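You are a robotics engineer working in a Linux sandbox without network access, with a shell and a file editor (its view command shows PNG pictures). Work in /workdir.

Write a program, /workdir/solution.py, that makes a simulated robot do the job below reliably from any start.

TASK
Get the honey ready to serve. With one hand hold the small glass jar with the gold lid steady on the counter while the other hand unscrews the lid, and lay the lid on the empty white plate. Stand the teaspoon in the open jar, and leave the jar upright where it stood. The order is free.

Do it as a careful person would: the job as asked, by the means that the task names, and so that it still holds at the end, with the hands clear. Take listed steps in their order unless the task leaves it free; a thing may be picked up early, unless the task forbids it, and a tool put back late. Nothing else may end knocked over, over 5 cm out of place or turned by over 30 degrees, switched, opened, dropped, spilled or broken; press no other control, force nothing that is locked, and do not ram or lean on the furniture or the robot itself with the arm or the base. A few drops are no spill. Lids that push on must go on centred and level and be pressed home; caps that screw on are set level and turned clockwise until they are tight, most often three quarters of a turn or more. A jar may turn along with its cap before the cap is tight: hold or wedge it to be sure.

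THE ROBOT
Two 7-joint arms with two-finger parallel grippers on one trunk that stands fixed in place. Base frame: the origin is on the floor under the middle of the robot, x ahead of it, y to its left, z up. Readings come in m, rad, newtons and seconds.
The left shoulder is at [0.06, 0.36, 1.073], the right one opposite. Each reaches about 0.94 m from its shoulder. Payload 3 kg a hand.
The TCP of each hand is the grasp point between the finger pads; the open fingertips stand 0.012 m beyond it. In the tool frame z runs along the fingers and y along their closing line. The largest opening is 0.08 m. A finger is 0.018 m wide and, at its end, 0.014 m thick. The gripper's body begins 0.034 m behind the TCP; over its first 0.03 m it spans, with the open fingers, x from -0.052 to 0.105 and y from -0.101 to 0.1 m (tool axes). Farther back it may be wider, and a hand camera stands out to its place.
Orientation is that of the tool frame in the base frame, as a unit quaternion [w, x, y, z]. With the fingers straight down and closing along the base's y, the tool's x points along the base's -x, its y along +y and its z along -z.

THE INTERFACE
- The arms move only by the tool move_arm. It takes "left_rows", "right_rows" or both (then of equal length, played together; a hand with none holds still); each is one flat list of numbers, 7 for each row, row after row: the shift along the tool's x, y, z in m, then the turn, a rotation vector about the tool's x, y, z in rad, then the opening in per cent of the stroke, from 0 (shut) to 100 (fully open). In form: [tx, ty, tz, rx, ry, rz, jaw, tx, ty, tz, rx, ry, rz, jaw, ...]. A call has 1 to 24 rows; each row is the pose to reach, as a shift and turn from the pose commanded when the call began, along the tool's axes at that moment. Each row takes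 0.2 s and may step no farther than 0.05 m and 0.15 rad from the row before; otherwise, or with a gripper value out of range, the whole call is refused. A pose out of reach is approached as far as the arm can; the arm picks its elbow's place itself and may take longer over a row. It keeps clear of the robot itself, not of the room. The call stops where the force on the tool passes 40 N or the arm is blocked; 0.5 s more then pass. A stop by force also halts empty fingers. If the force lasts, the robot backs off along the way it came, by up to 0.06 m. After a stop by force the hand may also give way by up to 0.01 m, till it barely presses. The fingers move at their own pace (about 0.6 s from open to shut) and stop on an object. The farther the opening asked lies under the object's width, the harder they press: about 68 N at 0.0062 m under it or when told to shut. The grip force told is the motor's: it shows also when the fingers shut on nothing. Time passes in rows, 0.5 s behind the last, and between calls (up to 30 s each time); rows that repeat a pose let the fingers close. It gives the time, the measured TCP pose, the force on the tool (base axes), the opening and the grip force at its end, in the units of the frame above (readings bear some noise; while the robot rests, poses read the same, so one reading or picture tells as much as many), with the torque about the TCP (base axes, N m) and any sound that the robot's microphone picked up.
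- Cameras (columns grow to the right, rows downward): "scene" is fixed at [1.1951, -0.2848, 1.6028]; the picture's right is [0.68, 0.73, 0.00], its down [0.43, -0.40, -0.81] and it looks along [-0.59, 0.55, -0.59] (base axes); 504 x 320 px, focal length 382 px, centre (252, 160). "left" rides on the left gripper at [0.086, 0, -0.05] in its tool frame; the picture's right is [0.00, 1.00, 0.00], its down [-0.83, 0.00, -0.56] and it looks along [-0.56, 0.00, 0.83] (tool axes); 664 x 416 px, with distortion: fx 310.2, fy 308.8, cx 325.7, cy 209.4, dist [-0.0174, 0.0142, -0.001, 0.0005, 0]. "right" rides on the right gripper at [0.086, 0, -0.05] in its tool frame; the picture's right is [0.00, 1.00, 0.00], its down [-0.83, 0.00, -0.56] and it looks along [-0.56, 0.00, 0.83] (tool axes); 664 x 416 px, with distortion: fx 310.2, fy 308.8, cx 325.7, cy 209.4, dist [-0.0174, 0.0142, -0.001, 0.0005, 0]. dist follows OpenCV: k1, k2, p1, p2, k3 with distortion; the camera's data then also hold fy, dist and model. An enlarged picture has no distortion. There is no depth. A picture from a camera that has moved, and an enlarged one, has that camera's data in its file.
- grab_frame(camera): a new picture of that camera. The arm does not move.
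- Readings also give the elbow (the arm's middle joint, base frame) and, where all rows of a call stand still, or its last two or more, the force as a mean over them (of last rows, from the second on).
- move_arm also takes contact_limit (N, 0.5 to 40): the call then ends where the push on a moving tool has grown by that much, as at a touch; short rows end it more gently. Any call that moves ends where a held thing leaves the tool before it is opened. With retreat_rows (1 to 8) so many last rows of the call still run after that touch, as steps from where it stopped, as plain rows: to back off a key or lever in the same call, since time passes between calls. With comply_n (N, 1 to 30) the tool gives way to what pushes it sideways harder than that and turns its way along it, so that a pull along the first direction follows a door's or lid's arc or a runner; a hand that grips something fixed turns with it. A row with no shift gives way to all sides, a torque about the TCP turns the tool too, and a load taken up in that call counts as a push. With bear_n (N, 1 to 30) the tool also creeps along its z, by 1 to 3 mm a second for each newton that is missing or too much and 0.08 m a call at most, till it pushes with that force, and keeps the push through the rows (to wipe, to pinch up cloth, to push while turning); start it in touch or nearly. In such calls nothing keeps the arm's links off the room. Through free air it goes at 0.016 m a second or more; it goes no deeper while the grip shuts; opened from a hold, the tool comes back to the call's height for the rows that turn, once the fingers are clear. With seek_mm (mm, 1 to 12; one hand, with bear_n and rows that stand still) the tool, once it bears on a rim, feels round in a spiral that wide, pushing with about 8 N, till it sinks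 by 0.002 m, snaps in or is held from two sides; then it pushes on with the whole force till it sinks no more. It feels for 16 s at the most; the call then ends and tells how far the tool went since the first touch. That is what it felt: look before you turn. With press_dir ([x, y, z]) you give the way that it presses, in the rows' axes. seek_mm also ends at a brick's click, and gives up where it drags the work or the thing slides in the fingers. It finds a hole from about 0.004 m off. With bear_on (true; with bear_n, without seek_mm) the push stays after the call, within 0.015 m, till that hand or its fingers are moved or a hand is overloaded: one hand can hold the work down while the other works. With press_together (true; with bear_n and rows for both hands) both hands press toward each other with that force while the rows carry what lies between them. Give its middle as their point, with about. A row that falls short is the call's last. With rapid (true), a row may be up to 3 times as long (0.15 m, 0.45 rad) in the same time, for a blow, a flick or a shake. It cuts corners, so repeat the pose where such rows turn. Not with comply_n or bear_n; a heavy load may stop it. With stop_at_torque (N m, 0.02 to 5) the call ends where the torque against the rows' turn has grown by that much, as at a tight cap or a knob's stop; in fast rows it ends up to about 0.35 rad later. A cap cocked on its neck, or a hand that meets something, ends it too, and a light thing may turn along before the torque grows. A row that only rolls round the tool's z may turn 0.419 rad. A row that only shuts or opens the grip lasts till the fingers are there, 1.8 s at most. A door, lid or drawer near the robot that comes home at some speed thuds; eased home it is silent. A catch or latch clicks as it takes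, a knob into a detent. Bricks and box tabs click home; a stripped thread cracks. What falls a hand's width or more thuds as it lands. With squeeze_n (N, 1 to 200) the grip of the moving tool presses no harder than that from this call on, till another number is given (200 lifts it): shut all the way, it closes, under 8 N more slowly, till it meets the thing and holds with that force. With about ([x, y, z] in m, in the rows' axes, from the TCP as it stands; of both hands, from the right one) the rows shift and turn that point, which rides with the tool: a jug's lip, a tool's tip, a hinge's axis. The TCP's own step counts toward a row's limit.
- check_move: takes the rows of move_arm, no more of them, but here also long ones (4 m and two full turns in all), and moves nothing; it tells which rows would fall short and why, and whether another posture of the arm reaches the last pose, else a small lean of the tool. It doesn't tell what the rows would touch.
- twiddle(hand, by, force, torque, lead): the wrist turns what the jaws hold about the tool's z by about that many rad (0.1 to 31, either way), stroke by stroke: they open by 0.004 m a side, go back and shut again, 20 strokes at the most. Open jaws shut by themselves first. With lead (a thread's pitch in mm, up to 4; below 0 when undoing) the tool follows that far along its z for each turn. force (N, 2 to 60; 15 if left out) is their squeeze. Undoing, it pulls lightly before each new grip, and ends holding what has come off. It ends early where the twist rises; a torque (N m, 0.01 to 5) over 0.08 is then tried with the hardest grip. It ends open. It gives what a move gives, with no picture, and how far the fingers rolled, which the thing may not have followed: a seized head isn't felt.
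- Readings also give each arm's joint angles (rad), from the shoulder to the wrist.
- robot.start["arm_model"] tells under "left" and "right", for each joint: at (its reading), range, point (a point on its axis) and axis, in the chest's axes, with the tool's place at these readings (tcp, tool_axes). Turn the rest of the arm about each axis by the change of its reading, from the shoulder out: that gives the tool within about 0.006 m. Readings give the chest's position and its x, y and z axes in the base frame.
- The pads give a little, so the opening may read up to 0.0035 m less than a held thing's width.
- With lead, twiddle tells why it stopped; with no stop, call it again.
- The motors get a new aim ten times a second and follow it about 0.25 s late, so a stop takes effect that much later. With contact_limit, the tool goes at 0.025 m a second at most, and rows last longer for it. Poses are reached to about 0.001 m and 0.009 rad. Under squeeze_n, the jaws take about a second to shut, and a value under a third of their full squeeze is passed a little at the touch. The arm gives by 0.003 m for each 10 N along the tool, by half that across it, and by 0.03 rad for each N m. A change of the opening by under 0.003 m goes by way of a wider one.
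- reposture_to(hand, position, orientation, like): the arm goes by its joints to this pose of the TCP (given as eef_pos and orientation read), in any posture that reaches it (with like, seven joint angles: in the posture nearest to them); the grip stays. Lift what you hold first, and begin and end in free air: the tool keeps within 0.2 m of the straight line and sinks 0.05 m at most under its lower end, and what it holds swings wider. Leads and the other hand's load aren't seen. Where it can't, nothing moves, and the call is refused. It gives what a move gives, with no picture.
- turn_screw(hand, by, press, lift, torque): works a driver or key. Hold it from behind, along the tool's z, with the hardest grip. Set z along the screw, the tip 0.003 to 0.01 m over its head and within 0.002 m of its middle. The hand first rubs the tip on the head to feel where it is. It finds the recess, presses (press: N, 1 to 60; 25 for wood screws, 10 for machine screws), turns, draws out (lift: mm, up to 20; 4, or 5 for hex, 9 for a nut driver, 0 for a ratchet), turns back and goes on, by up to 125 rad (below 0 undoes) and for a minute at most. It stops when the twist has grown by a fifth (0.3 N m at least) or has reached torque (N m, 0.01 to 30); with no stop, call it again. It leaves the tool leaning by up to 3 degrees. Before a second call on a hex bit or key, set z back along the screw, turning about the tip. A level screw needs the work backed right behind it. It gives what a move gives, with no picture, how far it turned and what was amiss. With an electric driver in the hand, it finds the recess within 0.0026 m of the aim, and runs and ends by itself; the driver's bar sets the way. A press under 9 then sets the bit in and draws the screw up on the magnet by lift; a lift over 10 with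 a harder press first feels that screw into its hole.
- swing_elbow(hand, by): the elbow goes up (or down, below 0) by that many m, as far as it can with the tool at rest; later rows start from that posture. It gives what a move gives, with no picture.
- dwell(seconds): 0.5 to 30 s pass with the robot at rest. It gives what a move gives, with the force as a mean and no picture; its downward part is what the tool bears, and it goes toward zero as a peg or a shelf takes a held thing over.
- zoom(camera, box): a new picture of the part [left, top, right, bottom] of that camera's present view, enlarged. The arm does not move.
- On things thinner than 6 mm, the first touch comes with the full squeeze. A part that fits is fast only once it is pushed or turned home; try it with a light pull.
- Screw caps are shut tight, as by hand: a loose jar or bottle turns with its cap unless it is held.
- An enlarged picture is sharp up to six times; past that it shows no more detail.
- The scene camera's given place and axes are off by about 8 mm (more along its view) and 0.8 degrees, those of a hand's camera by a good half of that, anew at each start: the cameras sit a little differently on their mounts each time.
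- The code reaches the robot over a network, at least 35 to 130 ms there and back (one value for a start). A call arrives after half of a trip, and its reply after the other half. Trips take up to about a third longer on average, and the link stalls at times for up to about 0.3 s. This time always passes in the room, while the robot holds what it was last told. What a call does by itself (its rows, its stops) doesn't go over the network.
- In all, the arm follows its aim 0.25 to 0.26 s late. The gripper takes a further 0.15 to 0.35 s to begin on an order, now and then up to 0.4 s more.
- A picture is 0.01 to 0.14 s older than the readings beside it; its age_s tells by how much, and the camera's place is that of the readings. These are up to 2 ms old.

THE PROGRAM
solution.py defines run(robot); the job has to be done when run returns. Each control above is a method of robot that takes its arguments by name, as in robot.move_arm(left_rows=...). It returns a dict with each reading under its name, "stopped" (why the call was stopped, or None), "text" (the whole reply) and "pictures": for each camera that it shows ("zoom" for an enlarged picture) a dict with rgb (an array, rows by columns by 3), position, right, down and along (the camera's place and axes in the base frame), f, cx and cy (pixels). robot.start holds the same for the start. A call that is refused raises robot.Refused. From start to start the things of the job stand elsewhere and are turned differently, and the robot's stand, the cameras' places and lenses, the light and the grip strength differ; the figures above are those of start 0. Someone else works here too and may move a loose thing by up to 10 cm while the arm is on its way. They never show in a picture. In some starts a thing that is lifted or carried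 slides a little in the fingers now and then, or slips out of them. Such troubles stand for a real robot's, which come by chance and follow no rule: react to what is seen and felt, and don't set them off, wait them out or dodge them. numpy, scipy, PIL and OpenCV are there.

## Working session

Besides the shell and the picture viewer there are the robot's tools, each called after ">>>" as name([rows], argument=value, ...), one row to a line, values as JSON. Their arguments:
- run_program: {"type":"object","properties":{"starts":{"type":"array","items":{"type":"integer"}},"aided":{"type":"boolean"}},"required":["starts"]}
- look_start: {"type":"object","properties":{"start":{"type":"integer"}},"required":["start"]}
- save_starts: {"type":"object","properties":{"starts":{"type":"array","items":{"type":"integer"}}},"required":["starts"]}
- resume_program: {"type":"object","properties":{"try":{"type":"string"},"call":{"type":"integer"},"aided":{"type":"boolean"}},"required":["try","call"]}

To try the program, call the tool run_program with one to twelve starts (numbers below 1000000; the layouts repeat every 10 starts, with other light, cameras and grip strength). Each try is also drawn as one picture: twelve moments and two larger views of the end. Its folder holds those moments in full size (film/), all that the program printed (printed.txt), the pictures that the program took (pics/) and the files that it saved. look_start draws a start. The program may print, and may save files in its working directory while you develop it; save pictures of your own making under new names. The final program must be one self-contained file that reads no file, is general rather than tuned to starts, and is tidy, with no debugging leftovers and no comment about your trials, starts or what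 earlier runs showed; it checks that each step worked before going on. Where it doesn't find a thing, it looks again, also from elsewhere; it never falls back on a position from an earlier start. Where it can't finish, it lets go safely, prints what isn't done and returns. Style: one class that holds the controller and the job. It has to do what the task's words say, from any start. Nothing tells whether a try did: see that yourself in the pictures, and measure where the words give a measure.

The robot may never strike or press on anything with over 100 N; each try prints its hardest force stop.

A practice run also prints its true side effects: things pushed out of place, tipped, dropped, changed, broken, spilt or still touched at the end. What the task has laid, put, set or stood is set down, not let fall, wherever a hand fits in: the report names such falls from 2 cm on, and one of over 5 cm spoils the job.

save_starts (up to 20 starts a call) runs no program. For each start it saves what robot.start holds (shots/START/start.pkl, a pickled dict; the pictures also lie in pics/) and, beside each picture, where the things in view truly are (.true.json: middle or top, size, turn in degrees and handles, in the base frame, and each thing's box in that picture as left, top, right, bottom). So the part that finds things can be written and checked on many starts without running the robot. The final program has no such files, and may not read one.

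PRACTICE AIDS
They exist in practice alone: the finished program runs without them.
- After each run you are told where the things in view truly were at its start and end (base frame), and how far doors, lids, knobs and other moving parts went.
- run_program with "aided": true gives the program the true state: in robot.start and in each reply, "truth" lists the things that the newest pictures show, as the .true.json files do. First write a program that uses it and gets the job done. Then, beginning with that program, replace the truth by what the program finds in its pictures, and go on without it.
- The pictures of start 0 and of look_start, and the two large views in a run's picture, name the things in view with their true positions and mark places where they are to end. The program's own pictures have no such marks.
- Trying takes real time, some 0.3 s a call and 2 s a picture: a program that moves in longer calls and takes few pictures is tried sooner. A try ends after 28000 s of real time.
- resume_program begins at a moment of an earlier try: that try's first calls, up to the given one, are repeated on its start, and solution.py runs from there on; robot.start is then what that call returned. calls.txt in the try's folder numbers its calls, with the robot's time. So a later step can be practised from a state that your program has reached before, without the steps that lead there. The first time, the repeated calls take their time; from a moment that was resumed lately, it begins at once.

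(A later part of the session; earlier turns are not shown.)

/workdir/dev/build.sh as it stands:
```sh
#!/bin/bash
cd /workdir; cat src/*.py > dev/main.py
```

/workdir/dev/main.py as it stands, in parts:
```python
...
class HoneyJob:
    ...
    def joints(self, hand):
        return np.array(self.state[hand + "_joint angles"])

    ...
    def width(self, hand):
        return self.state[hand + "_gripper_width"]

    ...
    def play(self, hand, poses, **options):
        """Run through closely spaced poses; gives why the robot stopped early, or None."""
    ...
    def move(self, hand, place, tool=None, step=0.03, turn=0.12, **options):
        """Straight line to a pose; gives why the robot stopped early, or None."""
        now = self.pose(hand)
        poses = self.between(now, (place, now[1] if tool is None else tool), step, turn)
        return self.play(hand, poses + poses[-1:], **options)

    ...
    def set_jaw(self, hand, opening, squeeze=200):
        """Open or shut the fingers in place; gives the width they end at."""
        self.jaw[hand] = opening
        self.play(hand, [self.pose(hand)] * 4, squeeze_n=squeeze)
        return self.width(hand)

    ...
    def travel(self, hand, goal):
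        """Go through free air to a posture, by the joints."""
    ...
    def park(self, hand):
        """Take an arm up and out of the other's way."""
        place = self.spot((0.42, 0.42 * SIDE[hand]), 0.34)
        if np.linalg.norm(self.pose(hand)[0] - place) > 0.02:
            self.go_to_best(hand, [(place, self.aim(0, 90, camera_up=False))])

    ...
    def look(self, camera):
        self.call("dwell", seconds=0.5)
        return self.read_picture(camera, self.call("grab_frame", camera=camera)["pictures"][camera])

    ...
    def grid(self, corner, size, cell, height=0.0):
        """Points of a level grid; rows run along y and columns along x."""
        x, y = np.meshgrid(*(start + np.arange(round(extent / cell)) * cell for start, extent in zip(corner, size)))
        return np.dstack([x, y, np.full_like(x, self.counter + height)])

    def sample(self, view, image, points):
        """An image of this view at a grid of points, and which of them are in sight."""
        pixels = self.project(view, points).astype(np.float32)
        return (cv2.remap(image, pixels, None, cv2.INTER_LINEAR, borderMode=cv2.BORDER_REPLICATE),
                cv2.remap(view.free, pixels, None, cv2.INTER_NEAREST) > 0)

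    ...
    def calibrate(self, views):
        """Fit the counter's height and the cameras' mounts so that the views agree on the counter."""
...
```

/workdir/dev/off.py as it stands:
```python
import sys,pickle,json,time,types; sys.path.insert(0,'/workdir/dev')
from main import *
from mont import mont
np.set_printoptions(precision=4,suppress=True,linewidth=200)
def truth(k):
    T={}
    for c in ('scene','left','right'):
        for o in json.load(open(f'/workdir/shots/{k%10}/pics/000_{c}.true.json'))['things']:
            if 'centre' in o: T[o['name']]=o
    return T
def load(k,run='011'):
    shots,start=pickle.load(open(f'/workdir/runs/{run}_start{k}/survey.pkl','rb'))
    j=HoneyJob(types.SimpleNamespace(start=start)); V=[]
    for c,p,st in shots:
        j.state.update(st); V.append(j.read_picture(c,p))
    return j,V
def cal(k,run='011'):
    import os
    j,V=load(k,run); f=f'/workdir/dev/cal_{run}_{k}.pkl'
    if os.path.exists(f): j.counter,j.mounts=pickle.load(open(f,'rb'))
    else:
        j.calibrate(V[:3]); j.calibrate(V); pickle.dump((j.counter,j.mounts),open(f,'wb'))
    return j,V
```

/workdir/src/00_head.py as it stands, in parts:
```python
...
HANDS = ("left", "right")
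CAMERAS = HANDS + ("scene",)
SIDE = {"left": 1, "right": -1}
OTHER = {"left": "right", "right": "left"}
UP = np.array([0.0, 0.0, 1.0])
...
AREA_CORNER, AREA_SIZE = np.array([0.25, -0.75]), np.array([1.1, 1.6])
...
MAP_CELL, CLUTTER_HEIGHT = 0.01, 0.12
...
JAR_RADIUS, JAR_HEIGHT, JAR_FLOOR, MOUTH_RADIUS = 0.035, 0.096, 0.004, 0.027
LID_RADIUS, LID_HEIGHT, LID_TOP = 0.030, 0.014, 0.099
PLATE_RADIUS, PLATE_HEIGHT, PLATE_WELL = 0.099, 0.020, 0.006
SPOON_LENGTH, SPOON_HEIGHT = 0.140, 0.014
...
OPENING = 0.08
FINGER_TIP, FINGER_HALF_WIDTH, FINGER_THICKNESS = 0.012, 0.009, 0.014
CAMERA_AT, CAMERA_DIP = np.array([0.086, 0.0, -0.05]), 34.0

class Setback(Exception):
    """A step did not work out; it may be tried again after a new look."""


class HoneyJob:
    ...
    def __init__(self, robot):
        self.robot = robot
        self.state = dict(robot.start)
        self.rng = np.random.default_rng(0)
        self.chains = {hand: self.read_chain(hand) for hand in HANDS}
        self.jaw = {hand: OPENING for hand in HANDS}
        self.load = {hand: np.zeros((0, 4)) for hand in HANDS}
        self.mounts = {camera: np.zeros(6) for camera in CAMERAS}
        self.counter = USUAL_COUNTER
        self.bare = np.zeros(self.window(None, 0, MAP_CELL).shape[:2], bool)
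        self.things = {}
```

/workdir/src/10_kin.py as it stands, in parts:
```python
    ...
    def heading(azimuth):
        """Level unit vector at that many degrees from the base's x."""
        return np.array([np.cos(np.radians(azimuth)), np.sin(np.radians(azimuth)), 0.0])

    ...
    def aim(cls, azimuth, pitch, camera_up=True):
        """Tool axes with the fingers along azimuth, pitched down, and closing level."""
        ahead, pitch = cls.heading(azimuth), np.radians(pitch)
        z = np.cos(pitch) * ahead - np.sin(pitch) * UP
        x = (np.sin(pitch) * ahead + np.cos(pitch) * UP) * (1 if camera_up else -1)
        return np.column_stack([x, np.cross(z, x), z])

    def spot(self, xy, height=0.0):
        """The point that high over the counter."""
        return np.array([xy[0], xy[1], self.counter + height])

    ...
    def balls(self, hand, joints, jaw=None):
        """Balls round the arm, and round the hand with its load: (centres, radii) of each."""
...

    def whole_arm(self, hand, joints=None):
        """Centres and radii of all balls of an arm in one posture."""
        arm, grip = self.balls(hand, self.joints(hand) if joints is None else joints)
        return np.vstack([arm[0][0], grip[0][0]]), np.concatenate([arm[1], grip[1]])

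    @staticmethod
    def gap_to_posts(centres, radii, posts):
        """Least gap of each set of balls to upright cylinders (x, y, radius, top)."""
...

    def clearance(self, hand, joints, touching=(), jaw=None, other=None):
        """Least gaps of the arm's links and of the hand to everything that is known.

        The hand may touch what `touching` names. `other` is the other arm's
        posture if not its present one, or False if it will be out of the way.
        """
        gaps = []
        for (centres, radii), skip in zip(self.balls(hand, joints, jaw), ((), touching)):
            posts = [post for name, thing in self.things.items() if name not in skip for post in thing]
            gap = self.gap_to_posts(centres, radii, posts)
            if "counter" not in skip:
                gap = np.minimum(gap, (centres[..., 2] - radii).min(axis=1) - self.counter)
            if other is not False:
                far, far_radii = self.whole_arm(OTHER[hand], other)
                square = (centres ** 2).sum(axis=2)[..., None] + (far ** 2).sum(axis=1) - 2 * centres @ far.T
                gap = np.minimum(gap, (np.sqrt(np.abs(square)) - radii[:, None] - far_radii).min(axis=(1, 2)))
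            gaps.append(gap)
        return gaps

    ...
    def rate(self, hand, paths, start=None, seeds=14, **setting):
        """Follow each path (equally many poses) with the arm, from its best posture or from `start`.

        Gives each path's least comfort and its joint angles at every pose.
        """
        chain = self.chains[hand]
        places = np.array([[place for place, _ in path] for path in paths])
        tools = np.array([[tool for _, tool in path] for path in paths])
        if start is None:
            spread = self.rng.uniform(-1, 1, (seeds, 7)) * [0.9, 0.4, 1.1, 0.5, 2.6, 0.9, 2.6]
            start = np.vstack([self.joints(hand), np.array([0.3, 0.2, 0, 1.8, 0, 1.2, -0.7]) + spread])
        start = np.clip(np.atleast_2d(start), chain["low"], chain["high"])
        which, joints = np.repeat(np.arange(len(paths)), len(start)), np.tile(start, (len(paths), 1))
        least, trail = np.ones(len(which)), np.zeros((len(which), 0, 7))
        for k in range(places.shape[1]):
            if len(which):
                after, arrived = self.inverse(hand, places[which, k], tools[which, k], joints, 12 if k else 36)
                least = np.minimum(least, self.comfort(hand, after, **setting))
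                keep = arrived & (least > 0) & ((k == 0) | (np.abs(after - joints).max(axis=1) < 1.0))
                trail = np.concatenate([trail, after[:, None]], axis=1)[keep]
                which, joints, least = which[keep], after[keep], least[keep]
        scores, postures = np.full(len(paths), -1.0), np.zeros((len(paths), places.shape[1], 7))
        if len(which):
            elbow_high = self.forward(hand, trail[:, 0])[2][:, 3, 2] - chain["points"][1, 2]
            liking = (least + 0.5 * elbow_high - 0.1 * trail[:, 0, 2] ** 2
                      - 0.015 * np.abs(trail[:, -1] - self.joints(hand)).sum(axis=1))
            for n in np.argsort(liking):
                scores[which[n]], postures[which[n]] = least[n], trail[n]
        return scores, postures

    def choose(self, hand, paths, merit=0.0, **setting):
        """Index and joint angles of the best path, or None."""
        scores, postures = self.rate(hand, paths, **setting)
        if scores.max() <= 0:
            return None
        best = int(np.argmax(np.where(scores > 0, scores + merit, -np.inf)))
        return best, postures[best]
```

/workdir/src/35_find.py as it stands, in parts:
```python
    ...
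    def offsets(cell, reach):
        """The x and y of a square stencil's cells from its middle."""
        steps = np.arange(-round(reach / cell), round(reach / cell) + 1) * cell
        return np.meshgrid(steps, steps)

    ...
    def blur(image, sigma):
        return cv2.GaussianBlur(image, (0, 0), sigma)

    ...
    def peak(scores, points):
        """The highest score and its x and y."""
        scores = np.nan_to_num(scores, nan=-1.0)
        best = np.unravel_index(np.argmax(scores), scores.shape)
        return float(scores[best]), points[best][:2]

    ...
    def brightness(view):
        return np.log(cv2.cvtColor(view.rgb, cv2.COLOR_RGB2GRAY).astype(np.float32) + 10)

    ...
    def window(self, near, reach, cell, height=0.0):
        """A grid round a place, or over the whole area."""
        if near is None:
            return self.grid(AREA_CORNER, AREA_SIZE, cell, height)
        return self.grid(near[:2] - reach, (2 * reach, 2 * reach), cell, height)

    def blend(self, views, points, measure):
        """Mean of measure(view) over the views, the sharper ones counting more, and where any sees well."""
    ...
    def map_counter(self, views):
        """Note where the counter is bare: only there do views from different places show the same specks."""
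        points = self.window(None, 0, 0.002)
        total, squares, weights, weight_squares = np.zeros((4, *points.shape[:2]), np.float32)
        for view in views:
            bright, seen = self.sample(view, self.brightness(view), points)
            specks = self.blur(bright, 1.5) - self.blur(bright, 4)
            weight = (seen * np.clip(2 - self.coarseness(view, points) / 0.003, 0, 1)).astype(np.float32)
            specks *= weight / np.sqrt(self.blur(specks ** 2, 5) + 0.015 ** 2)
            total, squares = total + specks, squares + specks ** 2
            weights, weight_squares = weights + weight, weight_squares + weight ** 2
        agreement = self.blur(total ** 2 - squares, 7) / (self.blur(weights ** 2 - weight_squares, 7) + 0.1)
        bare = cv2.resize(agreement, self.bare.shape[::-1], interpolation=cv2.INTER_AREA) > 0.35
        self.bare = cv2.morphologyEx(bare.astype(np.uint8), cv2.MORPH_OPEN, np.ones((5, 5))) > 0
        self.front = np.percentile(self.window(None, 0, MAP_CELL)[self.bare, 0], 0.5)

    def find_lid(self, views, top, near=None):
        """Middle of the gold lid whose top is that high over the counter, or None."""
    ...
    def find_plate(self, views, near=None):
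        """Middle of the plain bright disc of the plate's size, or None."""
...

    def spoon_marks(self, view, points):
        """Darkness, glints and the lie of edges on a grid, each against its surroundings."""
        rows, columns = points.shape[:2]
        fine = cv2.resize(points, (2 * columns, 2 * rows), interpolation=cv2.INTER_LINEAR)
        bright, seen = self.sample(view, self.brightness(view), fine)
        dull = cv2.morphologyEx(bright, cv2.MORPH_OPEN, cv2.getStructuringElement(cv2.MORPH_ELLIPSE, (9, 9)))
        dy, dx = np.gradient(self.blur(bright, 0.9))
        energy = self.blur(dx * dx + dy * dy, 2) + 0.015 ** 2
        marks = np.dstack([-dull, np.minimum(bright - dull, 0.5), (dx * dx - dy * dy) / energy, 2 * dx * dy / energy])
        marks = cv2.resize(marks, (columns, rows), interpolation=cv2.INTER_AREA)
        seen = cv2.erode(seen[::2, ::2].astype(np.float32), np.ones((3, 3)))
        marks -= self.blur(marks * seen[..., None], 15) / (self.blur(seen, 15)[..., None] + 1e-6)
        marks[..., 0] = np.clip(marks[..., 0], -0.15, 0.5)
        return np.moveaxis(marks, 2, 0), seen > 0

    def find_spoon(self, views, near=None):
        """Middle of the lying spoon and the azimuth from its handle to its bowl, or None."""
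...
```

View /workdir/dev/m.png

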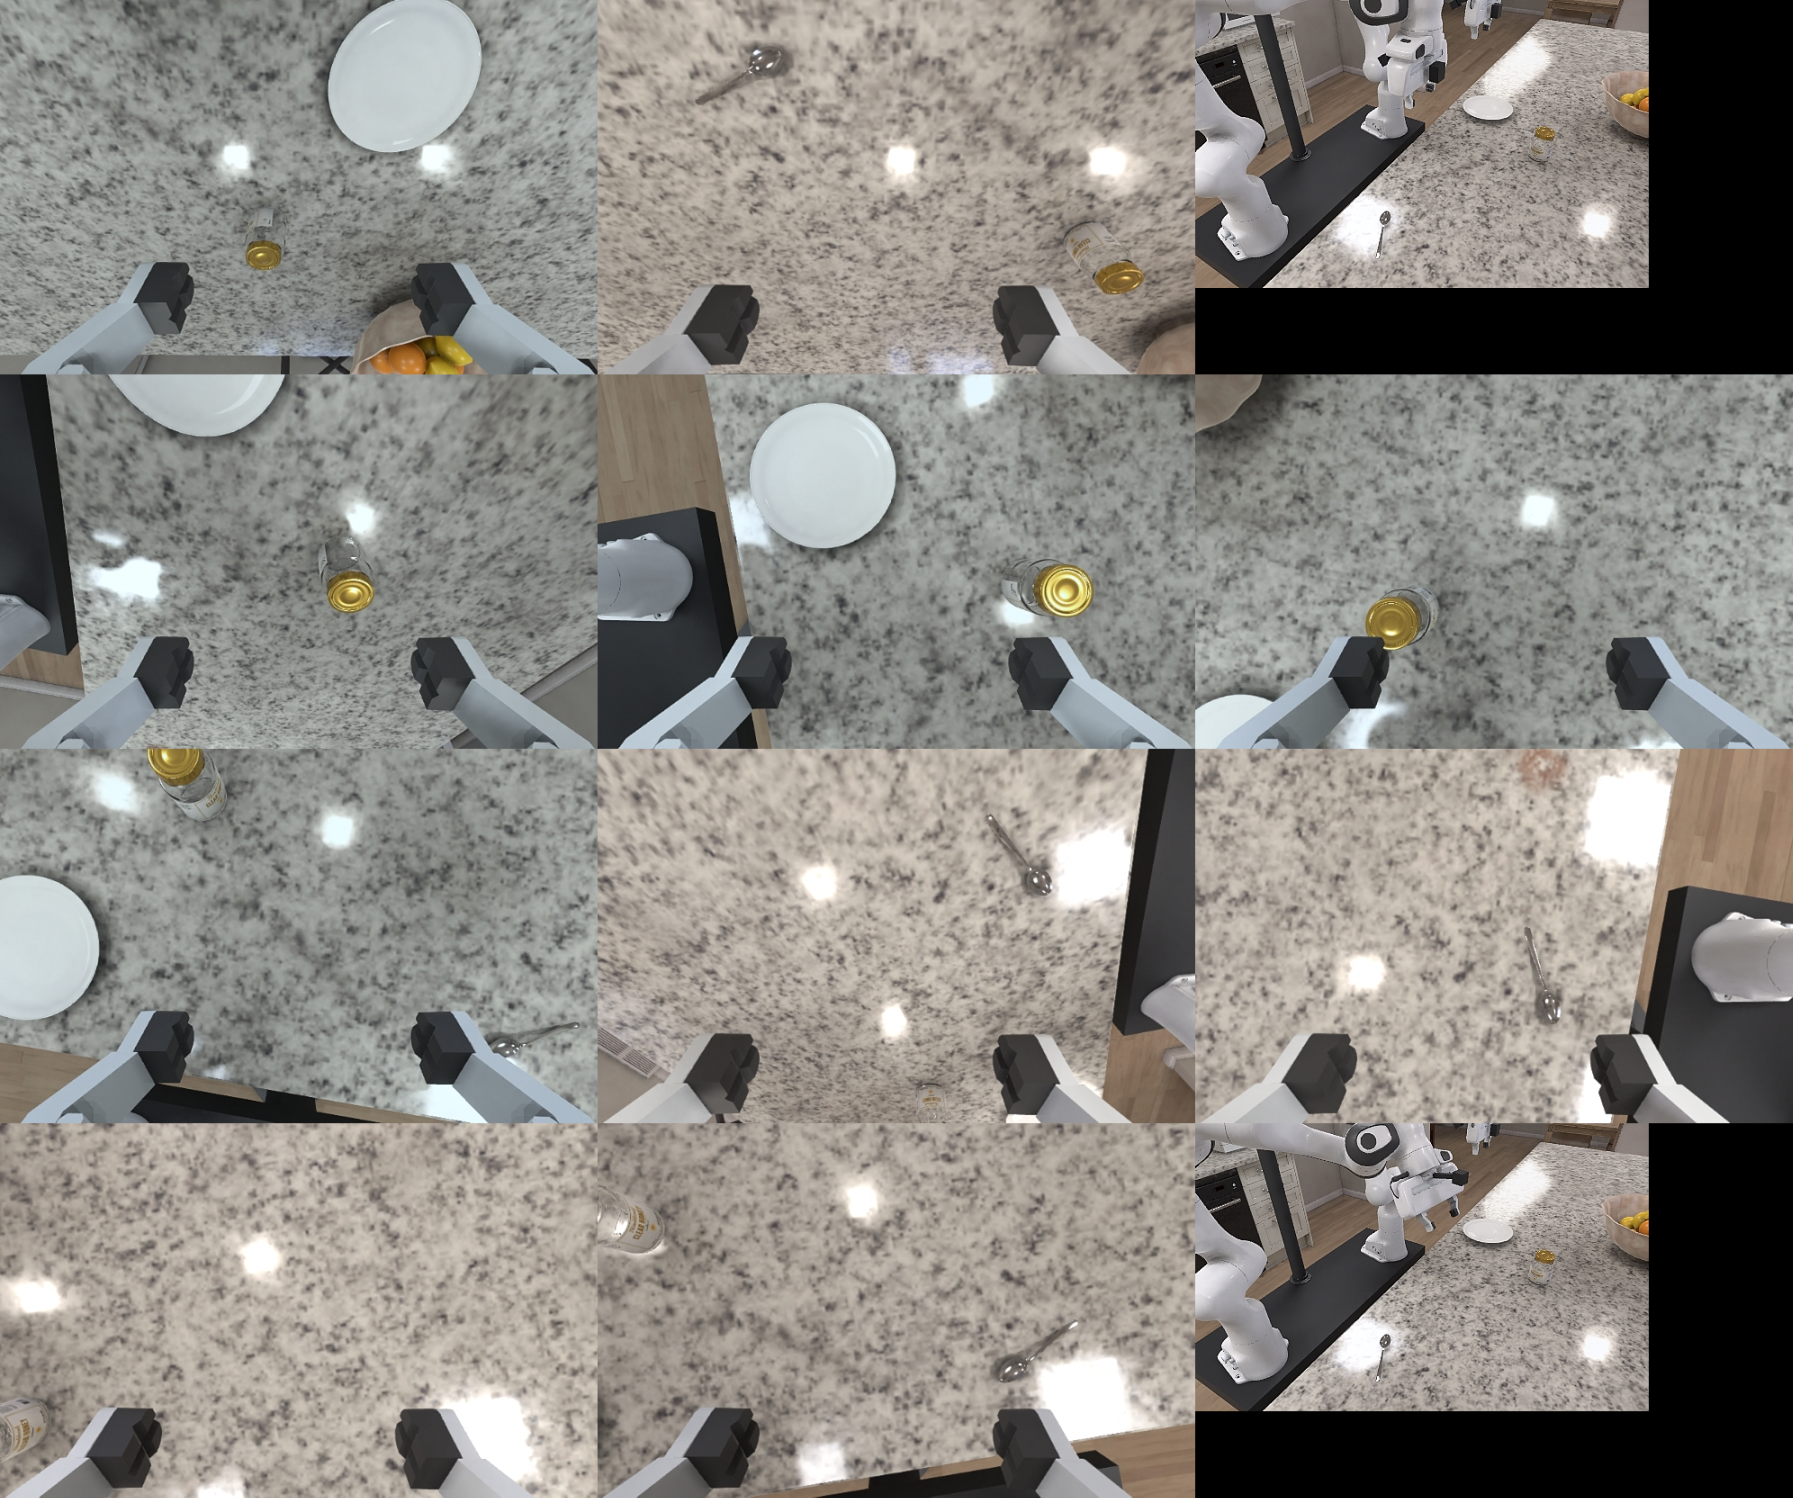

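```bash
cd /workdir && python3 - <<'E'
s=open('src/35_find.py').read()
s=s.replace("""            specks = self.blur(bright, 1.5) - self.blur(bright, 4)
""","""            seen &= self.blur((bright > np.log(252)).astype(np.float32), 3) < 0.1
            specks = self.blur(bright, 1.5) - self.blur(bright, 4)
""")
s=s.replace("""        self.bare = cv2.morphologyEx(bare.astype(np.uint8), cv2.MORPH_OPEN, np.ones((5, 5))) > 0
        self.front = np.percentile(self.window(None, 0, MAP_CELL)[self.bare, 0], 0.5)
""","""        bare = cv2.morphologyEx(bare.astype(np.uint8), cv2.MORPH_OPEN, np.ones((5, 5)))
        self.bare = cv2.morphologyEx(bare, cv2.MORPH_CLOSE, np.ones((5, 5))) > 0
        self.front = np.percentile(self.window(None, 0, MAP_CELL)[self.bare, 0], 1)
""")
s=s.replace('''    def spoon_marks(''','''    def find_mouth(self, views, near=None):
        """Middle of the open jar, by the crisp ring of its mouth, or None."""
        cell = 0.0007 if near is not None else 0.001
        points = self.window(near, 0.17, cell, JAR_HEIGHT)

        def measure(view):
            bright, seen = self.sample(view, self.brightness(view), points)
            dy, dx = np.gradient(self.blur(bright, 0.7))
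            energy = dx * dx + dy * dy + 0.04 ** 2
            return np.array([(dx * dx - dy * dy) / energy, 2 * dx * dy / energy]), seen

        (straight, slanted), seen = self.blend(views, points, measure)
        x, y = self.offsets(cell, 0.03)
        ring, angle = abs(np.hypot(x, y) - 0.0255) < 0.002, 2 * np.arctan2(y, x)
        edges = sum(cv2.filter2D(marks * seen, -1, (ring * way / ring.sum()).astype(np.float32))
                    for marks, way in ((straight, np.cos(angle)), (slanted, np.sin(angle))))
        score, middle = self.peak(edges, points)
        self.debug = score
        return middle if score > 0.15 else None

    def spoon_marks(''')
open('src/35_find.py','w').write(s)

s=open('src/00_head.py').read()
s=s.replace("""        self.things = {}
""","""        self.room = np.zeros(self.bare.shape)
        self.front = AREA_CORNER[0]
        self.things = {}
        self.held = dict.fromkeys(HANDS)
        self.jar = self.home = self.plate = self.lid = self.spoon = None
        self.jar_open = self.lid_laid = self.spoon_stood = False
""")
s=s.replace("""

class Setback""","""
# Poses of the left hand that show the counter, mirrored for the right: x, y, azimuth, pitch, camera up.
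TOUR = ((0.62, 0.36, -70, 90, False), (0.55, 0.27, 80, 56, True), (0.78, 0.14, 10, 56, True),
        (0.52, 0.07, 10, 56, True))
# The jar is held from the side, under its shoulder; the lid slantwise, so that the hands clear each other.
HOLD_PITCH, HOLD_HEIGHT, LID_PITCH, WIDEST_SWING = 8, 0.06, 55, 35
# Ways to take the spoon's handle: the hand's lean from upright, and whether its camera is over the bowl.
SPOON_GRIPS = ((25, True), (40, True), (10, True), (25, False), (10, False))
SPOON_LEAN = 8
SQUEEZE, BACK_OFF, HOVER = 60, 0.075, 0.16


class Setback""")
open('src/00_head.py','w').write(s)

s=open('src/10_kin.py').read()
s=s.replace("""            if "counter" not in skip:
""","""            over_clutter = np.maximum(centres[..., 2] - self.counter - CLUTTER_HEIGHT, 0)
            gap = np.minimum(gap, (np.hypot(self.room_at(centres), over_clutter) - radii).min(axis=1))
            if "counter" not in skip:
""")
s=s.replace("""    def clearance(self""","""    def room_at(self, points):
        \"\"\"Level distance of points from the nearest part of the counter that is not known to be free.\"\"\"
        cells = np.clip(np.rint((points[..., :2] - AREA_CORNER) / MAP_CELL), 0, np.array(self.room.shape[::-1]) - 1)
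        return self.room[cells[..., 1].astype(int), cells[..., 0].astype(int)]

    def clearance(self""")
s=s.replace("""            liking = (least + 0.5 * elbow_high - 0.1 * trail[:, 0, 2] ** 2
                      - 0.015 * np.abs(trail[:, -1] - self.joints(hand)).sum(axis=1))
""","""            effort = np.abs(trail[:, 0] - self.joints(hand)).sum(axis=1) * (0.08 if self.held[hand] else 0.02)
            liking = least + 0.5 * elbow_high - 0.1 * trail[:, 0, 2] ** 2 - effort
""")
s=s.replace("scores[which[n]], postures[which[n]] = least[n], trail[n]","scores[which[n]], postures[which[n]] = 2 + least[n] - effort[n], trail[n]")
s=s.replace("Gives each path's least comfort and its joint angles at every pose.","Gives each path's score (below 0 if it can't be followed) and its joint angles at every pose.")
open('src/10_kin.py','w').write(s)
E
cat > src/40_job.py <<'E'

    # ------------------------------------------------------- keeping track

    def note(self, name, posts):
        """Remember a thing as upright cylinders (x, y, radius, top); what it hid of the counter counts as free."""
        self.things[name] = [(x, y, radius, self.counter + top) for x, y, radius, top in posts]
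        x, y, _ = np.moveaxis(self.window(None, 0, MAP_CELL), 2, 0)
        for post_x, post_y, radius, top in posts:
            self.bare |= np.hypot(x - post_x, y - post_y) < radius + top + 0.04
        free = (self.bare | (x < self.front + 0.04)).astype(np.uint8)
        self.room = cv2.distanceTransform(free, cv2.DIST_L2, 5) * MAP_CELL

    def note_jar(self, middle):
        self.jar = middle
        self.note("jar", [(*middle, JAR_RADIUS, LID_TOP)] + self.spoon_stood * [(*middle, 0.045, 0.145)])

    def note_plate(self, middle):
        self.plate = middle
        self.note("plate", [(*middle, PLATE_RADIUS, PLATE_HEIGHT)])

    def note_lid(self, middle):
        self.lid = middle
        self.note("lid", [(*middle, LID_RADIUS, PLATE_WELL + LID_HEIGHT)])

    def note_spoon(self, spoon):
        self.spoon = middle, azimuth = spoon
        self.note("spoon", [(*(middle + along * self.heading(azimuth)[:2]), 0.015, SPOON_HEIGHT)
                            for along in np.linspace(-0.056, 0.056, 5)])

    def find_jar(self, views, near=None):
        return self.find_mouth(views, near) if self.jar_open else self.find_lid(views, LID_TOP, near)

    def free_hands(self):
        return [hand for hand in HANDS if not self.held[hand]]

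    def tour(self):
        """Views of the whole counter within reach."""
        views = []
        for hand in self.free_hands():
            if not self.held[OTHER[hand]]:
                self.park(OTHER[hand])
            for x, y, azimuth, pitch, camera_up in TOUR:
                pose = self.spot((x, y * SIDE[hand]), 0.31), self.aim(azimuth * SIDE[hand], pitch, camera_up)
                choice = self.choose(hand, [[pose]])
                if choice is not None:
                    self.travel(hand, choice[1][0])
                    views.append(self.look(hand))
        return views

    @staticmethod
    def viewpoint(target, tool, distance):
        """The pose with these tool axes from which the hand's camera has the target in the middle."""
        dip = np.radians(CAMERA_DIP)
        return target - tool @ (CAMERA_AT + distance * np.array([-np.sin(dip), 0, np.cos(dip)])), tool

    def look_at(self, place):
        """A view of a place from above, by the free hand that gets there best."""
        hands = sorted(self.free_hands(), key=lambda hand: -SIDE[hand] * place[1])
        for hand in hands:
            if len(hands) == 2 and np.linalg.norm(self.pose(OTHER[hand])[0][:2] - place) < 0.35:
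                self.park(OTHER[hand])
            ways = list(itertools.product(range(-150, 151, 30), (56, 40, 22)))
            paths = [[self.viewpoint(self.spot(place), self.aim(*way), 0.32)] for way in ways]
            choice = self.choose(hand, paths, merit=np.array([pitch / 30 for _, pitch in ways]), seeds=6)
            if choice is not None:
                self.travel(hand, choice[1][0])
                return [self.look(hand)]
        return []

    def seek(self, name, find, near=None, views=()):
        """Look for a thing from more and more places, first round where it was, till `find` gives it."""
        views = list(views)
        for shift in ((0, 0), (0.06, 0.06), (-0.03, -0.1), (-0.06, 0.1)) if near is not None else ():
            views += self.look_at(near + shift)
            found = find(views, near) if views else None
            if found is not None:
                return found
        views = self.tour()
        found = find(views, None) if views else None
        if found is None:
            raise Setback(f"the {name} is not to be seen")
        return found

    def survey(self):
        """Calibrate the cameras, map the counter and find the things."""
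        views = [self.look(camera) for camera in CAMERAS]
        self.calibrate(views)
        views += self.tour()
        self.calibrate(views)
        self.map_counter(views)
        for name, find, note in (("jar", self.find_jar, self.note_jar), ("plate", self.find_plate, self.note_plate),
                                 ("spoon", self.find_spoon, self.note_spoon)):
            found = find(views)
            note(self.seek(name, find) if found is None else found)

    # ------------------------------------------------------------ handling

    def way_in(self, place, tool):
        """Three poses that lead to a grasp: down from a safe height, then along the fingers."""
        short = place - BACK_OFF * tool[:, 2]
        return [(np.append(short[:2], max(short[2] + 0.02, self.counter + HOVER)), tool), (short, tool), (place, tool)]

    def free_move(self, hand, place, tool=None, **options):
        """A move on which nothing should be met or lost."""
        stopped = self.move(hand, place, tool, **options)
        if stopped:
            raise Setback(f"the {hand} hand was stopped: {stopped}")

    def touch_down(self, hand, depth, step=0.0015):
        """Lower the hand gently by up to that depth; tells whether it met something."""
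        stopped = self.shift(hand, -depth * UP, step=step, contact_limit=2.5)
        self.check_hold(hand)
        return bool(stopped)

    def grasp(self, hand, name, least, most):
        """Shut the fingers and check by their width that they have the thing."""
        if not least < self.set_jaw(hand, 0, SQUEEZE) < most:
            raise Setback(f"the {hand} hand has not got the {name}")
        self.held[hand] = name
        self.grip_width[hand] = self.width(hand)

    def check_hold(self, hand):
        if self.held[hand] and self.width(hand) < 0.4 * self.grip_width[hand]:
            raise Setback(f"the {self.held[hand]} has slipped out of the {hand} hand")

    def carry_as(self, hand, balls):
        """Remember what the hand has taken as balls (place in the base frame, radius)."""
        place, tool = self.pose(hand)
        self.load[hand] = np.array([(*(tool.T @ (centre - place)), radius) for centre, radius in balls])
        self.things.pop(self.held[hand], None)

    def let_go(self, hand, opening=OPENING):
        """Open the fingers and leave by the way in."""
        self.held[hand], self.load[hand] = None, np.zeros((0, 4))
        if abs(self.width(hand) - opening) > 0.003:
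            self.set_jaw(hand, opening)
        if self.pose(hand)[0][2] < self.counter + HOVER - 0.01:
            for place, _ in self.way_in(*self.pose(hand))[1::-1]:
                self.move(hand, place, step=0.015)
        if opening < OPENING:
            self.set_jaw(hand, OPENING)

    # ------------------------------------------------------------- the jar

    def hold_pose(self, jar, azimuth, lift=0.0):
        return self.spot(jar, HOLD_HEIGHT + lift) - 0.004 * self.heading(azimuth), self.aim(azimuth, HOLD_PITCH)

    def sight_jar(self, hand, slack=0.012):
        """Take a last look at the jar with this hand's camera."""
        middle = self.find_jar([self.look(hand)], self.jar)
        if middle is None or np.linalg.norm(middle - self.jar) > slack:
            raise Setback("the jar is not where it stood")
        self.note_jar(middle)

    def take_jar(self, hand, azimuth, posture):
        self.travel(hand, posture)
        self.sight_jar(hand)
        self.free_move(hand, *self.way_in(*self.hold_pose(self.jar, azimuth))[1], step=0.02)
        self.sight_jar(hand)
        self.free_move(hand, *self.hold_pose(self.jar, azimuth), step=0.005, contact_limit=3)
        self.grasp(hand, "jar", 2 * JAR_RADIUS - 0.006, 2 * JAR_RADIUS + 0.003)
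        if self.home is None:
            self.home = self.jar

    def press_jar_down(self, hand):
        place, tool = self.pose(hand)
        self.play(hand, [(place, tool)] * 5, bear_n=10, press_dir=(-tool.T @ UP).tolist(), bear_on=True)

    def plan_carrying(self, goal):
        """Hand, azimuth and first posture to carry the jar to the goal without turning it, or None."""
        plans = []
        for hand in HANDS:
            azimuths = -SIDE[hand] * np.arange(-30, 121, 15)
            paths = [self.way_in(*self.hold_pose(self.jar, azimuth))
                     + [self.hold_pose(self.jar + part * (goal - self.jar), azimuth, CARRY_LIFT)
                        for part in np.linspace(0, 1, 5)]
                     + self.way_in(*self.hold_pose(goal, azimuth))[::-1] for azimuth in azimuths]
            scores, postures = self.rate(hand, paths, touching=("jar",), other=False)
            plans.append((scores.max(), hand, azimuths[scores.argmax()], postures[scores.argmax(), 0]))
        score, *plan = max(plans, key=lambda plan: plan[0])
        return plan if score > 0 else None

    def carry_jar(self, goal, plan):
        hand, azimuth, posture = plan
        self.park(OTHER[hand])
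        self.take_jar(hand, azimuth, posture)
        try:
            self.free_move(hand, self.pose(hand)[0] + CARRY_LIFT * UP, step=0.006)
            self.free_move(hand, *self.hold_pose(goal, azimuth, CARRY_LIFT), step=0.015)
        finally:
            self.note_jar((self.pose(hand)[0] + 0.004 * self.heading(azimuth))[:2])
        if not self.touch_down(hand, CARRY_LIFT + 0.008):
            raise Setback("the jar has found no footing")
        self.let_go(hand)

    def swings(self, hold_azimuth):
        """First and last azimuths of the strokes that the other hand has room for, the widest first."""
        facing = hold_azimuth + 180
        return [(facing + first, facing + first + sweep) for sweep in (2 * WIDEST_SWING, 50, 35)
                for first in np.unique(np.linspace(-WIDEST_SWING, WIDEST_SWING - sweep, 3))]

    def lid_pose(self, azimuth, lift=0.0):
        return self.spot(self.jar, LID_TOP + lift), self.aim(azimuth, LID_PITCH)

    def plan_strokes(self, opener, hold_azimuth, hold_posture):
        """The strokes' first and last azimuth and the opener's first posture, or None."""
        swings = self.swings(hold_azimuth)
        paths = [self.way_in(*self.lid_pose((first + last) / 2))
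                 + [self.lid_pose(first + part * (last - first)) for part in (0.25, 0, 0.25, 0.5, 0.75, 1)]
                 for first, last in swings]
        choice = self.choose(opener, paths, merit=np.array([(last - first) / 40 for first, last in swings]),
                             touching=("jar", "hand"), other=hold_posture)
        return choice and (*swings[choice[0]], choice[1][0])

    def plan_holding(self, opener):
        """Azimuth and first posture of the other hand's hold on the jar, such that the opener can work, or None."""
        holder = OTHER[opener]
        azimuths = SIDE[opener] * np.arange(40, 131, 10)
        paths = [self.way_in(*self.hold_pose(self.jar, azimuth)) for azimuth in azimuths]
        scores, postures = self.rate(holder, paths, touching=("jar",), other=False)
        plans = []
        for n in np.flatnonzero(scores > 0):
            strokes = self.plan_strokes(opener, azimuths[n], postures[n, -1])
            if strokes:
                plans.append((scores[n] + (strokes[1] - strokes[0]) / 40, azimuths[n], postures[n, 0]))
        return max(plans, key=lambda plan: plan[0])[1:] if plans else None

    def bring_jar_near(self, opener):
        """Move the jar to a free spot where both hands can work on it."""
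        stood = self.jar
        spots = self.grid((0.45, -0.12), (0.28, 0.28), 0.04).reshape(-1, 3)
        posts = [post for name, thing in self.things.items() if name != "jar" for post in thing]
        gaps = np.minimum(self.gap_to_posts(spots[:, None], np.zeros(1), posts), self.room_at(spots))
        usable = (gaps > 0.09) & (spots[:, 0] > self.front + 0.08)
        costs = np.linalg.norm(spots[:, :2] - (0.6, 0), axis=1) + 0.4 * np.linalg.norm(spots[:, :2] - stood, axis=1)
        for n in sorted(np.flatnonzero(usable), key=lambda n: costs[n] - min(gaps[n], 0.15))[:12]:
            self.note_jar(spots[n, :2])
            holding = self.plan_holding(opener)
            self.note_jar(stood)
            carrying = holding and self.plan_carrying(spots[n, :2])
            if carrying:
                return self.carry_jar(spots[n, :2], carrying)
        raise Setback("there is no spot where both hands reach the jar")

    def open_jar(self):
        """Hold the jar down with one hand and unscrew the lid with the hand on the plate's side."""
        opener = "left" if self.plate[1] > 0 else "right"
        holder = OTHER[opener]
        plan = self.plan_holding(opener)
        if plan is None:
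            self.bring_jar_near(opener)
            plan = self.plan_holding(opener)
        if plan is None:
            raise Setback("the hands can't both reach the jar")
        self.park(opener)
        self.take_jar(holder, *plan)
        self.press_jar_down(holder)
        strokes = self.plan_strokes(opener, plan[0], self.joints(holder))
        if strokes is None:
            raise Setback("the lid is out of reach")
        first, last, posture = strokes
        self.travel(opener, posture)
        self.sight_jar(opener)
        self.free_move(opener, *self.lid_pose((first + last) / 2, 0.02), step=0.015)
        self.free_move(opener, *self.lid_pose((first + last) / 2), step=0.004, contact_limit=4)
        self.unscrew(opener, first, last)
        self.jar_open = True
        self.carry_as(opener, [(self.pose(opener)[0] - 0.007 * UP, LID_RADIUS)])
        self.free_move(opener, *self.lid_pose((first + last) / 2, 0.025), turn=0.08)
        self.free_move(opener, self.pose(opener)[0] - 0.05 * self.pose(opener)[1][:, 2], step=0.015)

    def unscrew(self, hand, first, last):
        """Turn the lid anticlockwise, stroke by stroke, till a light pull lifts it off."""
        for turned in np.arange(0, 900, last - first):
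            rises = [min(THREAD_PITCH * degrees / 360, 0.003) for degrees in (turned, turned + last - first)]
            self.free_move(hand, *self.lid_pose(first, rises[0]))
            self.grasp(hand, "lid", 2 * LID_RADIUS - 0.006, 2 * LID_RADIUS + 0.003)
            self.free_move(hand, *self.lid_pose(last, rises[1]), turn=0.09)
            if turned + last - first >= 270:
                if not self.shift(hand, 0.015 * UP, step=0.001, contact_limit=4):
                    return
                self.free_move(hand, *self.lid_pose(last, rises[1]))
                self.press_jar_down(OTHER[hand])
            self.held[hand] = None
            self.set_jaw(hand, OPENING)
        raise Setback("the lid does not come off")

    # ------------------------------------------------------------- the lid

    def holder_of(self, name):
        return next((hand for hand in HANDS if self.held[hand] == name), None)

    def plan_laying(self, hand):
        """The poses that lower the lid onto the plate and the first posture, or None."""
        ways = list(itertools.product(range(-150, 181, 15), (0, 0.02, 0.04)))
        shoulder = self.chains[hand]["points"][1, :2]
        inward = (shoulder - self.plate) / np.linalg.norm(shoulder - self.plate)
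        paths = [[(self.spot(self.plate + off * inward, height), self.aim(azimuth, LID_PITCH))
                  for height in (HOVER, 0.08, PLATE_WELL + LID_HEIGHT)] for azimuth, off in ways]
        choice = self.choose(hand, paths, merit=np.array([-15 * off for _, off in ways]), seeds=6,
                             touching=("plate", "counter"))
        return choice and (paths[choice[0]], choice[1][0])

    def lay_lid(self):
        hand = self.holder_of("lid")
        plan = self.plan_laying(hand)
        if plan is None:
            raise Setback("the plate is out of reach")
        (_, above, (place, tool)), posture = plan
        self.travel(hand, posture)
        self.check_hold(hand)
        plate = self.find_plate([self.look(hand)], self.plate)
        if plate is None or np.linalg.norm(plate - self.plate) > 0.012:
            raise Setback("the plate is not where it stood")
        self.free_move(hand, place + 0.025 * UP, tool, step=0.02)
        if not self.touch_down(hand, 0.035):
            raise Setback("the lid has not met the plate")
        self.let_go(hand, 0.072)
        self.note_lid(place[:2])
        self.lid_laid = True

    # ----------------------------------------------------------- the spoon

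    def spoon_pose(self, lean, camera_up):
        """The pose with the fingers' lowest corners on the counter, either side of the handle's end."""
        middle, azimuth = self.spoon
        tool = self.aim(azimuth, 90 - lean, camera_up)
        corner = self.spot(middle) - (0.055 - 0.0003 * lean) * self.heading(azimuth)
        return corner - tool @ (-FINGER_HALF_WIDTH if camera_up else FINGER_HALF_WIDTH, 0, FINGER_TIP), tool

    def spoon_tip(self):
        return self.spot(self.spoon[0], 0.008) + SPOON_LENGTH / 2 * self.heading(self.spoon[1])

    def standing_path(self, grip, tip, azimuth):
        """Poses that lower the spoon into the jar, leaning a little away from the hand, and that back off."""
        tool = self.aim(azimuth, grip[0] + SPOON_LEAN, not grip[1])
        place = self.spot(self.jar, JAR_FLOOR) - 0.006 * self.heading(azimuth) - tool @ tip
        return [(place + lift * UP, tool) for lift in (0.125, 0.06)] + self.way_in(place, tool)[::-1]

    def plan_standing(self, hand, grip, tip, **setting):
        """Score, azimuth and postures of the best way to stand the spoon in the jar."""
        azimuths = -SIDE[hand] * np.arange(-60, 136, 15)
        scores, postures = self.rate(hand, [self.standing_path(grip, tip, azimuth) for azimuth in azimuths],
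                                     seeds=8, touching=("jar", "counter"), **setting)
        return scores.max(), azimuths[scores.argmax()], postures[scores.argmax()]

    def plan_picking(self):
        """Hand, grip and first posture to pick the spoon up so that it can be stood in the jar, or None."""
        poses = [self.spoon_pose(*grip) for grip in SPOON_GRIPS]
        paths = [[self.viewpoint(self.spot(self.spoon[0]), tool, 0.24), (place + 0.06 * UP, tool), (place, tool)]
                 for place, tool in poses]
        plans = []
        for hand in HANDS:
            scores, postures = self.rate(hand, paths, touching=("spoon", "counter"), jaw=0.03, other=False)
            for n in np.flatnonzero(scores > 0):
                place, tool = poses[n]
                standing = self.plan_standing(hand, SPOON_GRIPS[n], tool.T @ (self.spoon_tip() - place), other=False)[0]
                if standing > 0:
                    plans.append((scores[n] + standing - 0.1 * n, hand, SPOON_GRIPS[n], postures[n, 0]))
        return max(plans, key=lambda plan: plan[0])[1:] if plans else None

    def pick_spoon(self):
        plan = self.plan_picking()
        if plan is None:
            raise Setback("the spoon is out of reach")
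        hand, grip, posture = plan
        self.park(OTHER[hand])
        self.travel(hand, posture)
        spoon = self.find_spoon([self.look(hand)], self.spoon[0])
        if (spoon is None or np.linalg.norm(spoon[0] - self.spoon[0]) > 0.015
                or self.heading(spoon[1]) @ self.heading(self.spoon[1]) < 0.97):
            raise Setback("the spoon is not where it lay")
        self.note_spoon(spoon)
        place, tool = self.spoon_pose(*grip)
        self.jaw[hand] = 0.03
        self.free_move(hand, place + 0.06 * UP, tool)
        self.free_move(hand, place + 0.012 * UP, tool, step=0.015)
        if not self.touch_down(hand, 0.018) or self.pose(hand)[0][2] > place[2] + 0.004:
            raise Setback("the fingers have not come down beside the spoon")
        self.grasp(hand, "spoon", 0.003, 0.012)
        place, tool = self.pose(hand)
        self.spoon_grip = grip, tool.T @ (self.spoon_tip() - place)
        self.carry_as(hand, [(self.spoon_tip() - back * self.heading(spoon[1]), 0.016) for back in (0.014, 0.04, 0.07)])
        self.free_move(hand, place + 0.08 * UP, step=0.012)

    def stand_spoon(self):
        hand = self.holder_of("spoon")
        score, azimuth, postures = self.plan_standing(hand, *self.spoon_grip, other=False)
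        if score < 0:
            raise Setback("the jar is out of the spoon's reach")
        watcher = OTHER[hand]
        ways = list(itertools.product(azimuth + np.arange(90, 271, 30), (30, 15)))
        paths = [[self.viewpoint(self.spot(self.jar, JAR_HEIGHT), self.aim(*way), 0.26)] for way in ways]
        choice = self.choose(watcher, paths, other=postures[0])
        if choice is None:
            raise Setback("the other hand can't watch the jar")
        self.travel(hand, postures[0])
        self.travel(watcher, choice[1][0])
        self.check_hold(hand)
        self.sight_jar(watcher)
        path = self.standing_path(*self.spoon_grip, azimuth)
        self.free_move(hand, path[2][0] + 0.115 * UP, path[2][1])
        if self.touch_down(hand, 0.1, step=0.003):
            raise Setback("the spoon has met the jar's rim")
        if not self.touch_down(hand, 0.03):
            raise Setback("the spoon has not met the jar's bottom")
        self.look(watcher)
        self.let_go(hand, 0.03)
        self.spoon_stood = True
        self.note_jar(self.jar)
        self.look(watcher)

    def return_jar(self):
        plan = self.plan_carrying(self.home)
        if plan is None:
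            raise Setback("the jar can't be carried back")
        self.carry_jar(self.home, plan)

    def work(self):
        self.survey()
        self.open_jar()
        self.lay_lid()
        self.let_go(self.holder_of("jar"))
        self.pick_spoon()
        self.stand_spoon()
        if np.linalg.norm(self.jar - self.home) > 0.015:
            self.return_jar()
        self.look_at(self.jar)
        self.look_at(self.plate)
        for hand in HANDS:
            self.park(hand)
E
python3 - <<'E'
s=open('/workdir/src/00_head.py').read()
s=s.replace("SQUEEZE, BACK_OFF, HOVER = 60, 0.075, 0.16","SQUEEZE, BACK_OFF, HOVER, CARRY_LIFT = 60, 0.075, 0.16, 0.02")
s=s.replace("LID_RADIUS, LID_HEIGHT, LID_TOP = 0.030, 0.014, 0.099","LID_RADIUS, LID_HEIGHT, LID_TOP, THREAD_PITCH = 0.030, 0.014, 0.099, 0.004")
s=s.replace("        self.held = dict.fromkeys(HANDS)\n","        self.held, self.grip_width = dict.fromkeys(HANDS), dict.fromkeys(HANDS)\n")
open('/workdir/src/00_head.py','w').write(s)
s=open('/workdir/src/10_kin.py').read()
s=s.replace("""                far, far_radii = self.whole_arm(OTHER[hand], other)
""","""                far, far_radii = self.whole_arm(OTHER[hand], other, "hand" not in skip)
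""")
s=s.replace('''    def whole_arm(self, hand, joints=None):
        """Centres and radii of all balls of an arm in one posture."""
        arm, grip = self.balls(hand, self.joints(hand) if joints is None else joints)
        return np.vstack([arm[0][0], grip[0][0]]), np.concatenate([arm[1], grip[1]])
''','''    def whole_arm(self, hand, joints=None, with_hand=True):
        """Centres and radii of all balls of an arm in one posture."""
        parts = self.balls(hand, self.joints(hand) if joints is None else joints)[:1 + with_hand]
        return np.vstack([centres[0] for centres, _ in parts]), np.concatenate([radii for _, radii in parts])
''')
open('/workdir/src/10_kin.py','w').write(s)
E
dev/build.sh; cd dev; cat > t11.py <<'E'
from off import *
def world(k):
    import os
    j,V=cal(k); T=truth(k); f=f'bare_{k}.pkl'
    if os.path.exists(f): j.bare,j.front=pickle.load(open(f,'rb'))
    else: j.map_counter(V[:11]); pickle.dump((j.bare,j.front),open(f,'wb'))
    j.note_jar(np.array(T['honey jar']['centre'][:2])); j.note_plate(np.array(T['side plate']['centre'][:2])); j.note_spoon((np.array(T['teaspoon']['centre'][:2]),T['teaspoon']['yaw']))
    return j
if __name__=='__main__':
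  for k in range(10):
    j=world(k); t=time.time()
    p=j.plan_holding('left'); print(k,'hold',p and (p[0],p[1].round(2)),'%.1fs'%(time.time()-t))
    if p is None:
        j.carry_jar=lambda goal,plan:(print('   carry',goal,plan[:2]),j.note_jar(goal))
        t=time.time()
        try: j.bring_jar_near('left')
        except Setback as e: print(e)
        p=j.plan_holding('left'); print('   hold',p and p[0],'%.1fs'%(time.time()-t))
    if p:
        q=j.rate('right',[j.way_in(*j.hold_pose(j.jar,p[0]))],start=p[1],touching=('jar',),other=False)[1][0,-1]
        s=j.plan_strokes('left',p[0],q); print('   strokes',s and s[:2])
        j.state['right_joint angles']=q
    t=time.time(); l=j.plan_laying('left'); print('   lay',l and (l[0][2][0][:2]-j.plate,l[0][2][1][:,2]),'%.1fs'%(time.time()-t))
    t=time.time(); l=j.plan_picking(); print('   pick',l and l[:2],'%.1fs'%(time.time()-t))
E
python3 t11.py
```

```text
0 hold (np.int64(80), array([0.47, 0.27, 0.14, 2.  , 2.  , 0.87, 0.76])) 1.4s
   strokes (np.float64(225.0), np.float64(295.0))
   lay (array([-0.02  , -0.0011]), array([ 0.554 ,  0.1485, -0.8192])) 0.2s
   pick ('left', (25, True)) 1.7s
1 hold None 0.1s
   carry [0.65 0.08] ['left', np.int64(-60)]
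   hold 90 3.2s
   strokes (np.float64(235.0), np.float64(305.0))
   lay (array([0., 0.]), array([-0.4056,  0.4056, -0.8192])) 0.2s
   pick ('right', (25, True)) 1.0s
2 hold None 0.2s
   carry [0.69 0.12] ['left', np.int64(-60)]
   hold 90 2.6s
   strokes (np.float64(235.0), np.float64(305.0))
   lay None 0.1s
   pick ('right', (25, True)) 1.2s
3 hold (np.int64(70), array([ 0.29, -0.  ,  0.01,  2.35,  1.96,  1.02,  0.73])) 1.5s
   strokes (np.float64(215.0), np.float64(285.0))
   lay (array([0., 0.]), array([ 0.1485,  0.554 , -0.8192])) 0.2s
   pick ('right', (25, True)) 0.6s
4 hold (np.int64(60), array([ 0.29, -0.17,  0.06,  2.53,  2.18,  0.89,  0.63])) 1.5s
   strokes (np.float64(205.0), np.float64(275.0))
   lay (array([0., 0.]), array([ 0.4056,  0.4056, -0.8192])) 0.2s
   pick ('right', (25, True)) 0.4s
5 hold (np.int64(70), array([0.48, 0.25, 0.17, 2.  , 2.21, 0.72, 0.65])) 1.2s
   strokes (np.float64(215.0), np.float64(285.0))
   lay (array([0., 0.]), array([-0.1485,  0.554 , -0.8192])) 0.2s
   pick ('right', (25, True)) 0.7s
6 hold (np.int64(60), array([ 0.1 , -0.26, -0.14,  2.64,  1.82,  1.11,  0.72])) 1.5s
   strokes (np.float64(205.0), np.float64(275.0))
   lay (array([0., 0.]), array([-0.4056, -0.4056, -0.8192])) 0.2s
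   pick ('right', (10, True)) 0.2s
7 hold (np.int64(70), array([0.29, 0.03, 0.  , 2.32, 1.95, 1.02, 0.74])) 1.6s
   strokes (np.float64(215.0), np.float64(285.0))
   lay (array([0., 0.]), array([ 0.    ,  0.5736, -0.8192])) 0.2s
   pick None 0.1s
8 hold (np.int64(80), array([0.5 , 0.71, 0.1 , 1.34, 1.77, 0.82, 1.05])) 0.8s
   strokes (np.float64(225.0), np.float64(295.0))
   lay (array([0., 0.]), array([-0.5736,  0.    , -0.8192])) 0.3s
   pick ('right', (25, True)) 0.6s
9 hold None 0.1s
   carry [ 0.65 -0.04] ['left', np.int64(-60)]
   hold 60 3.2s
   strokes (np.float64(205.0), np.float64(275.0))
   lay (array([0., 0.]), array([ 0.2868,  0.4967, -0.8192])) 0.2s
   pick ('left', (25, True)) 0.7s
```

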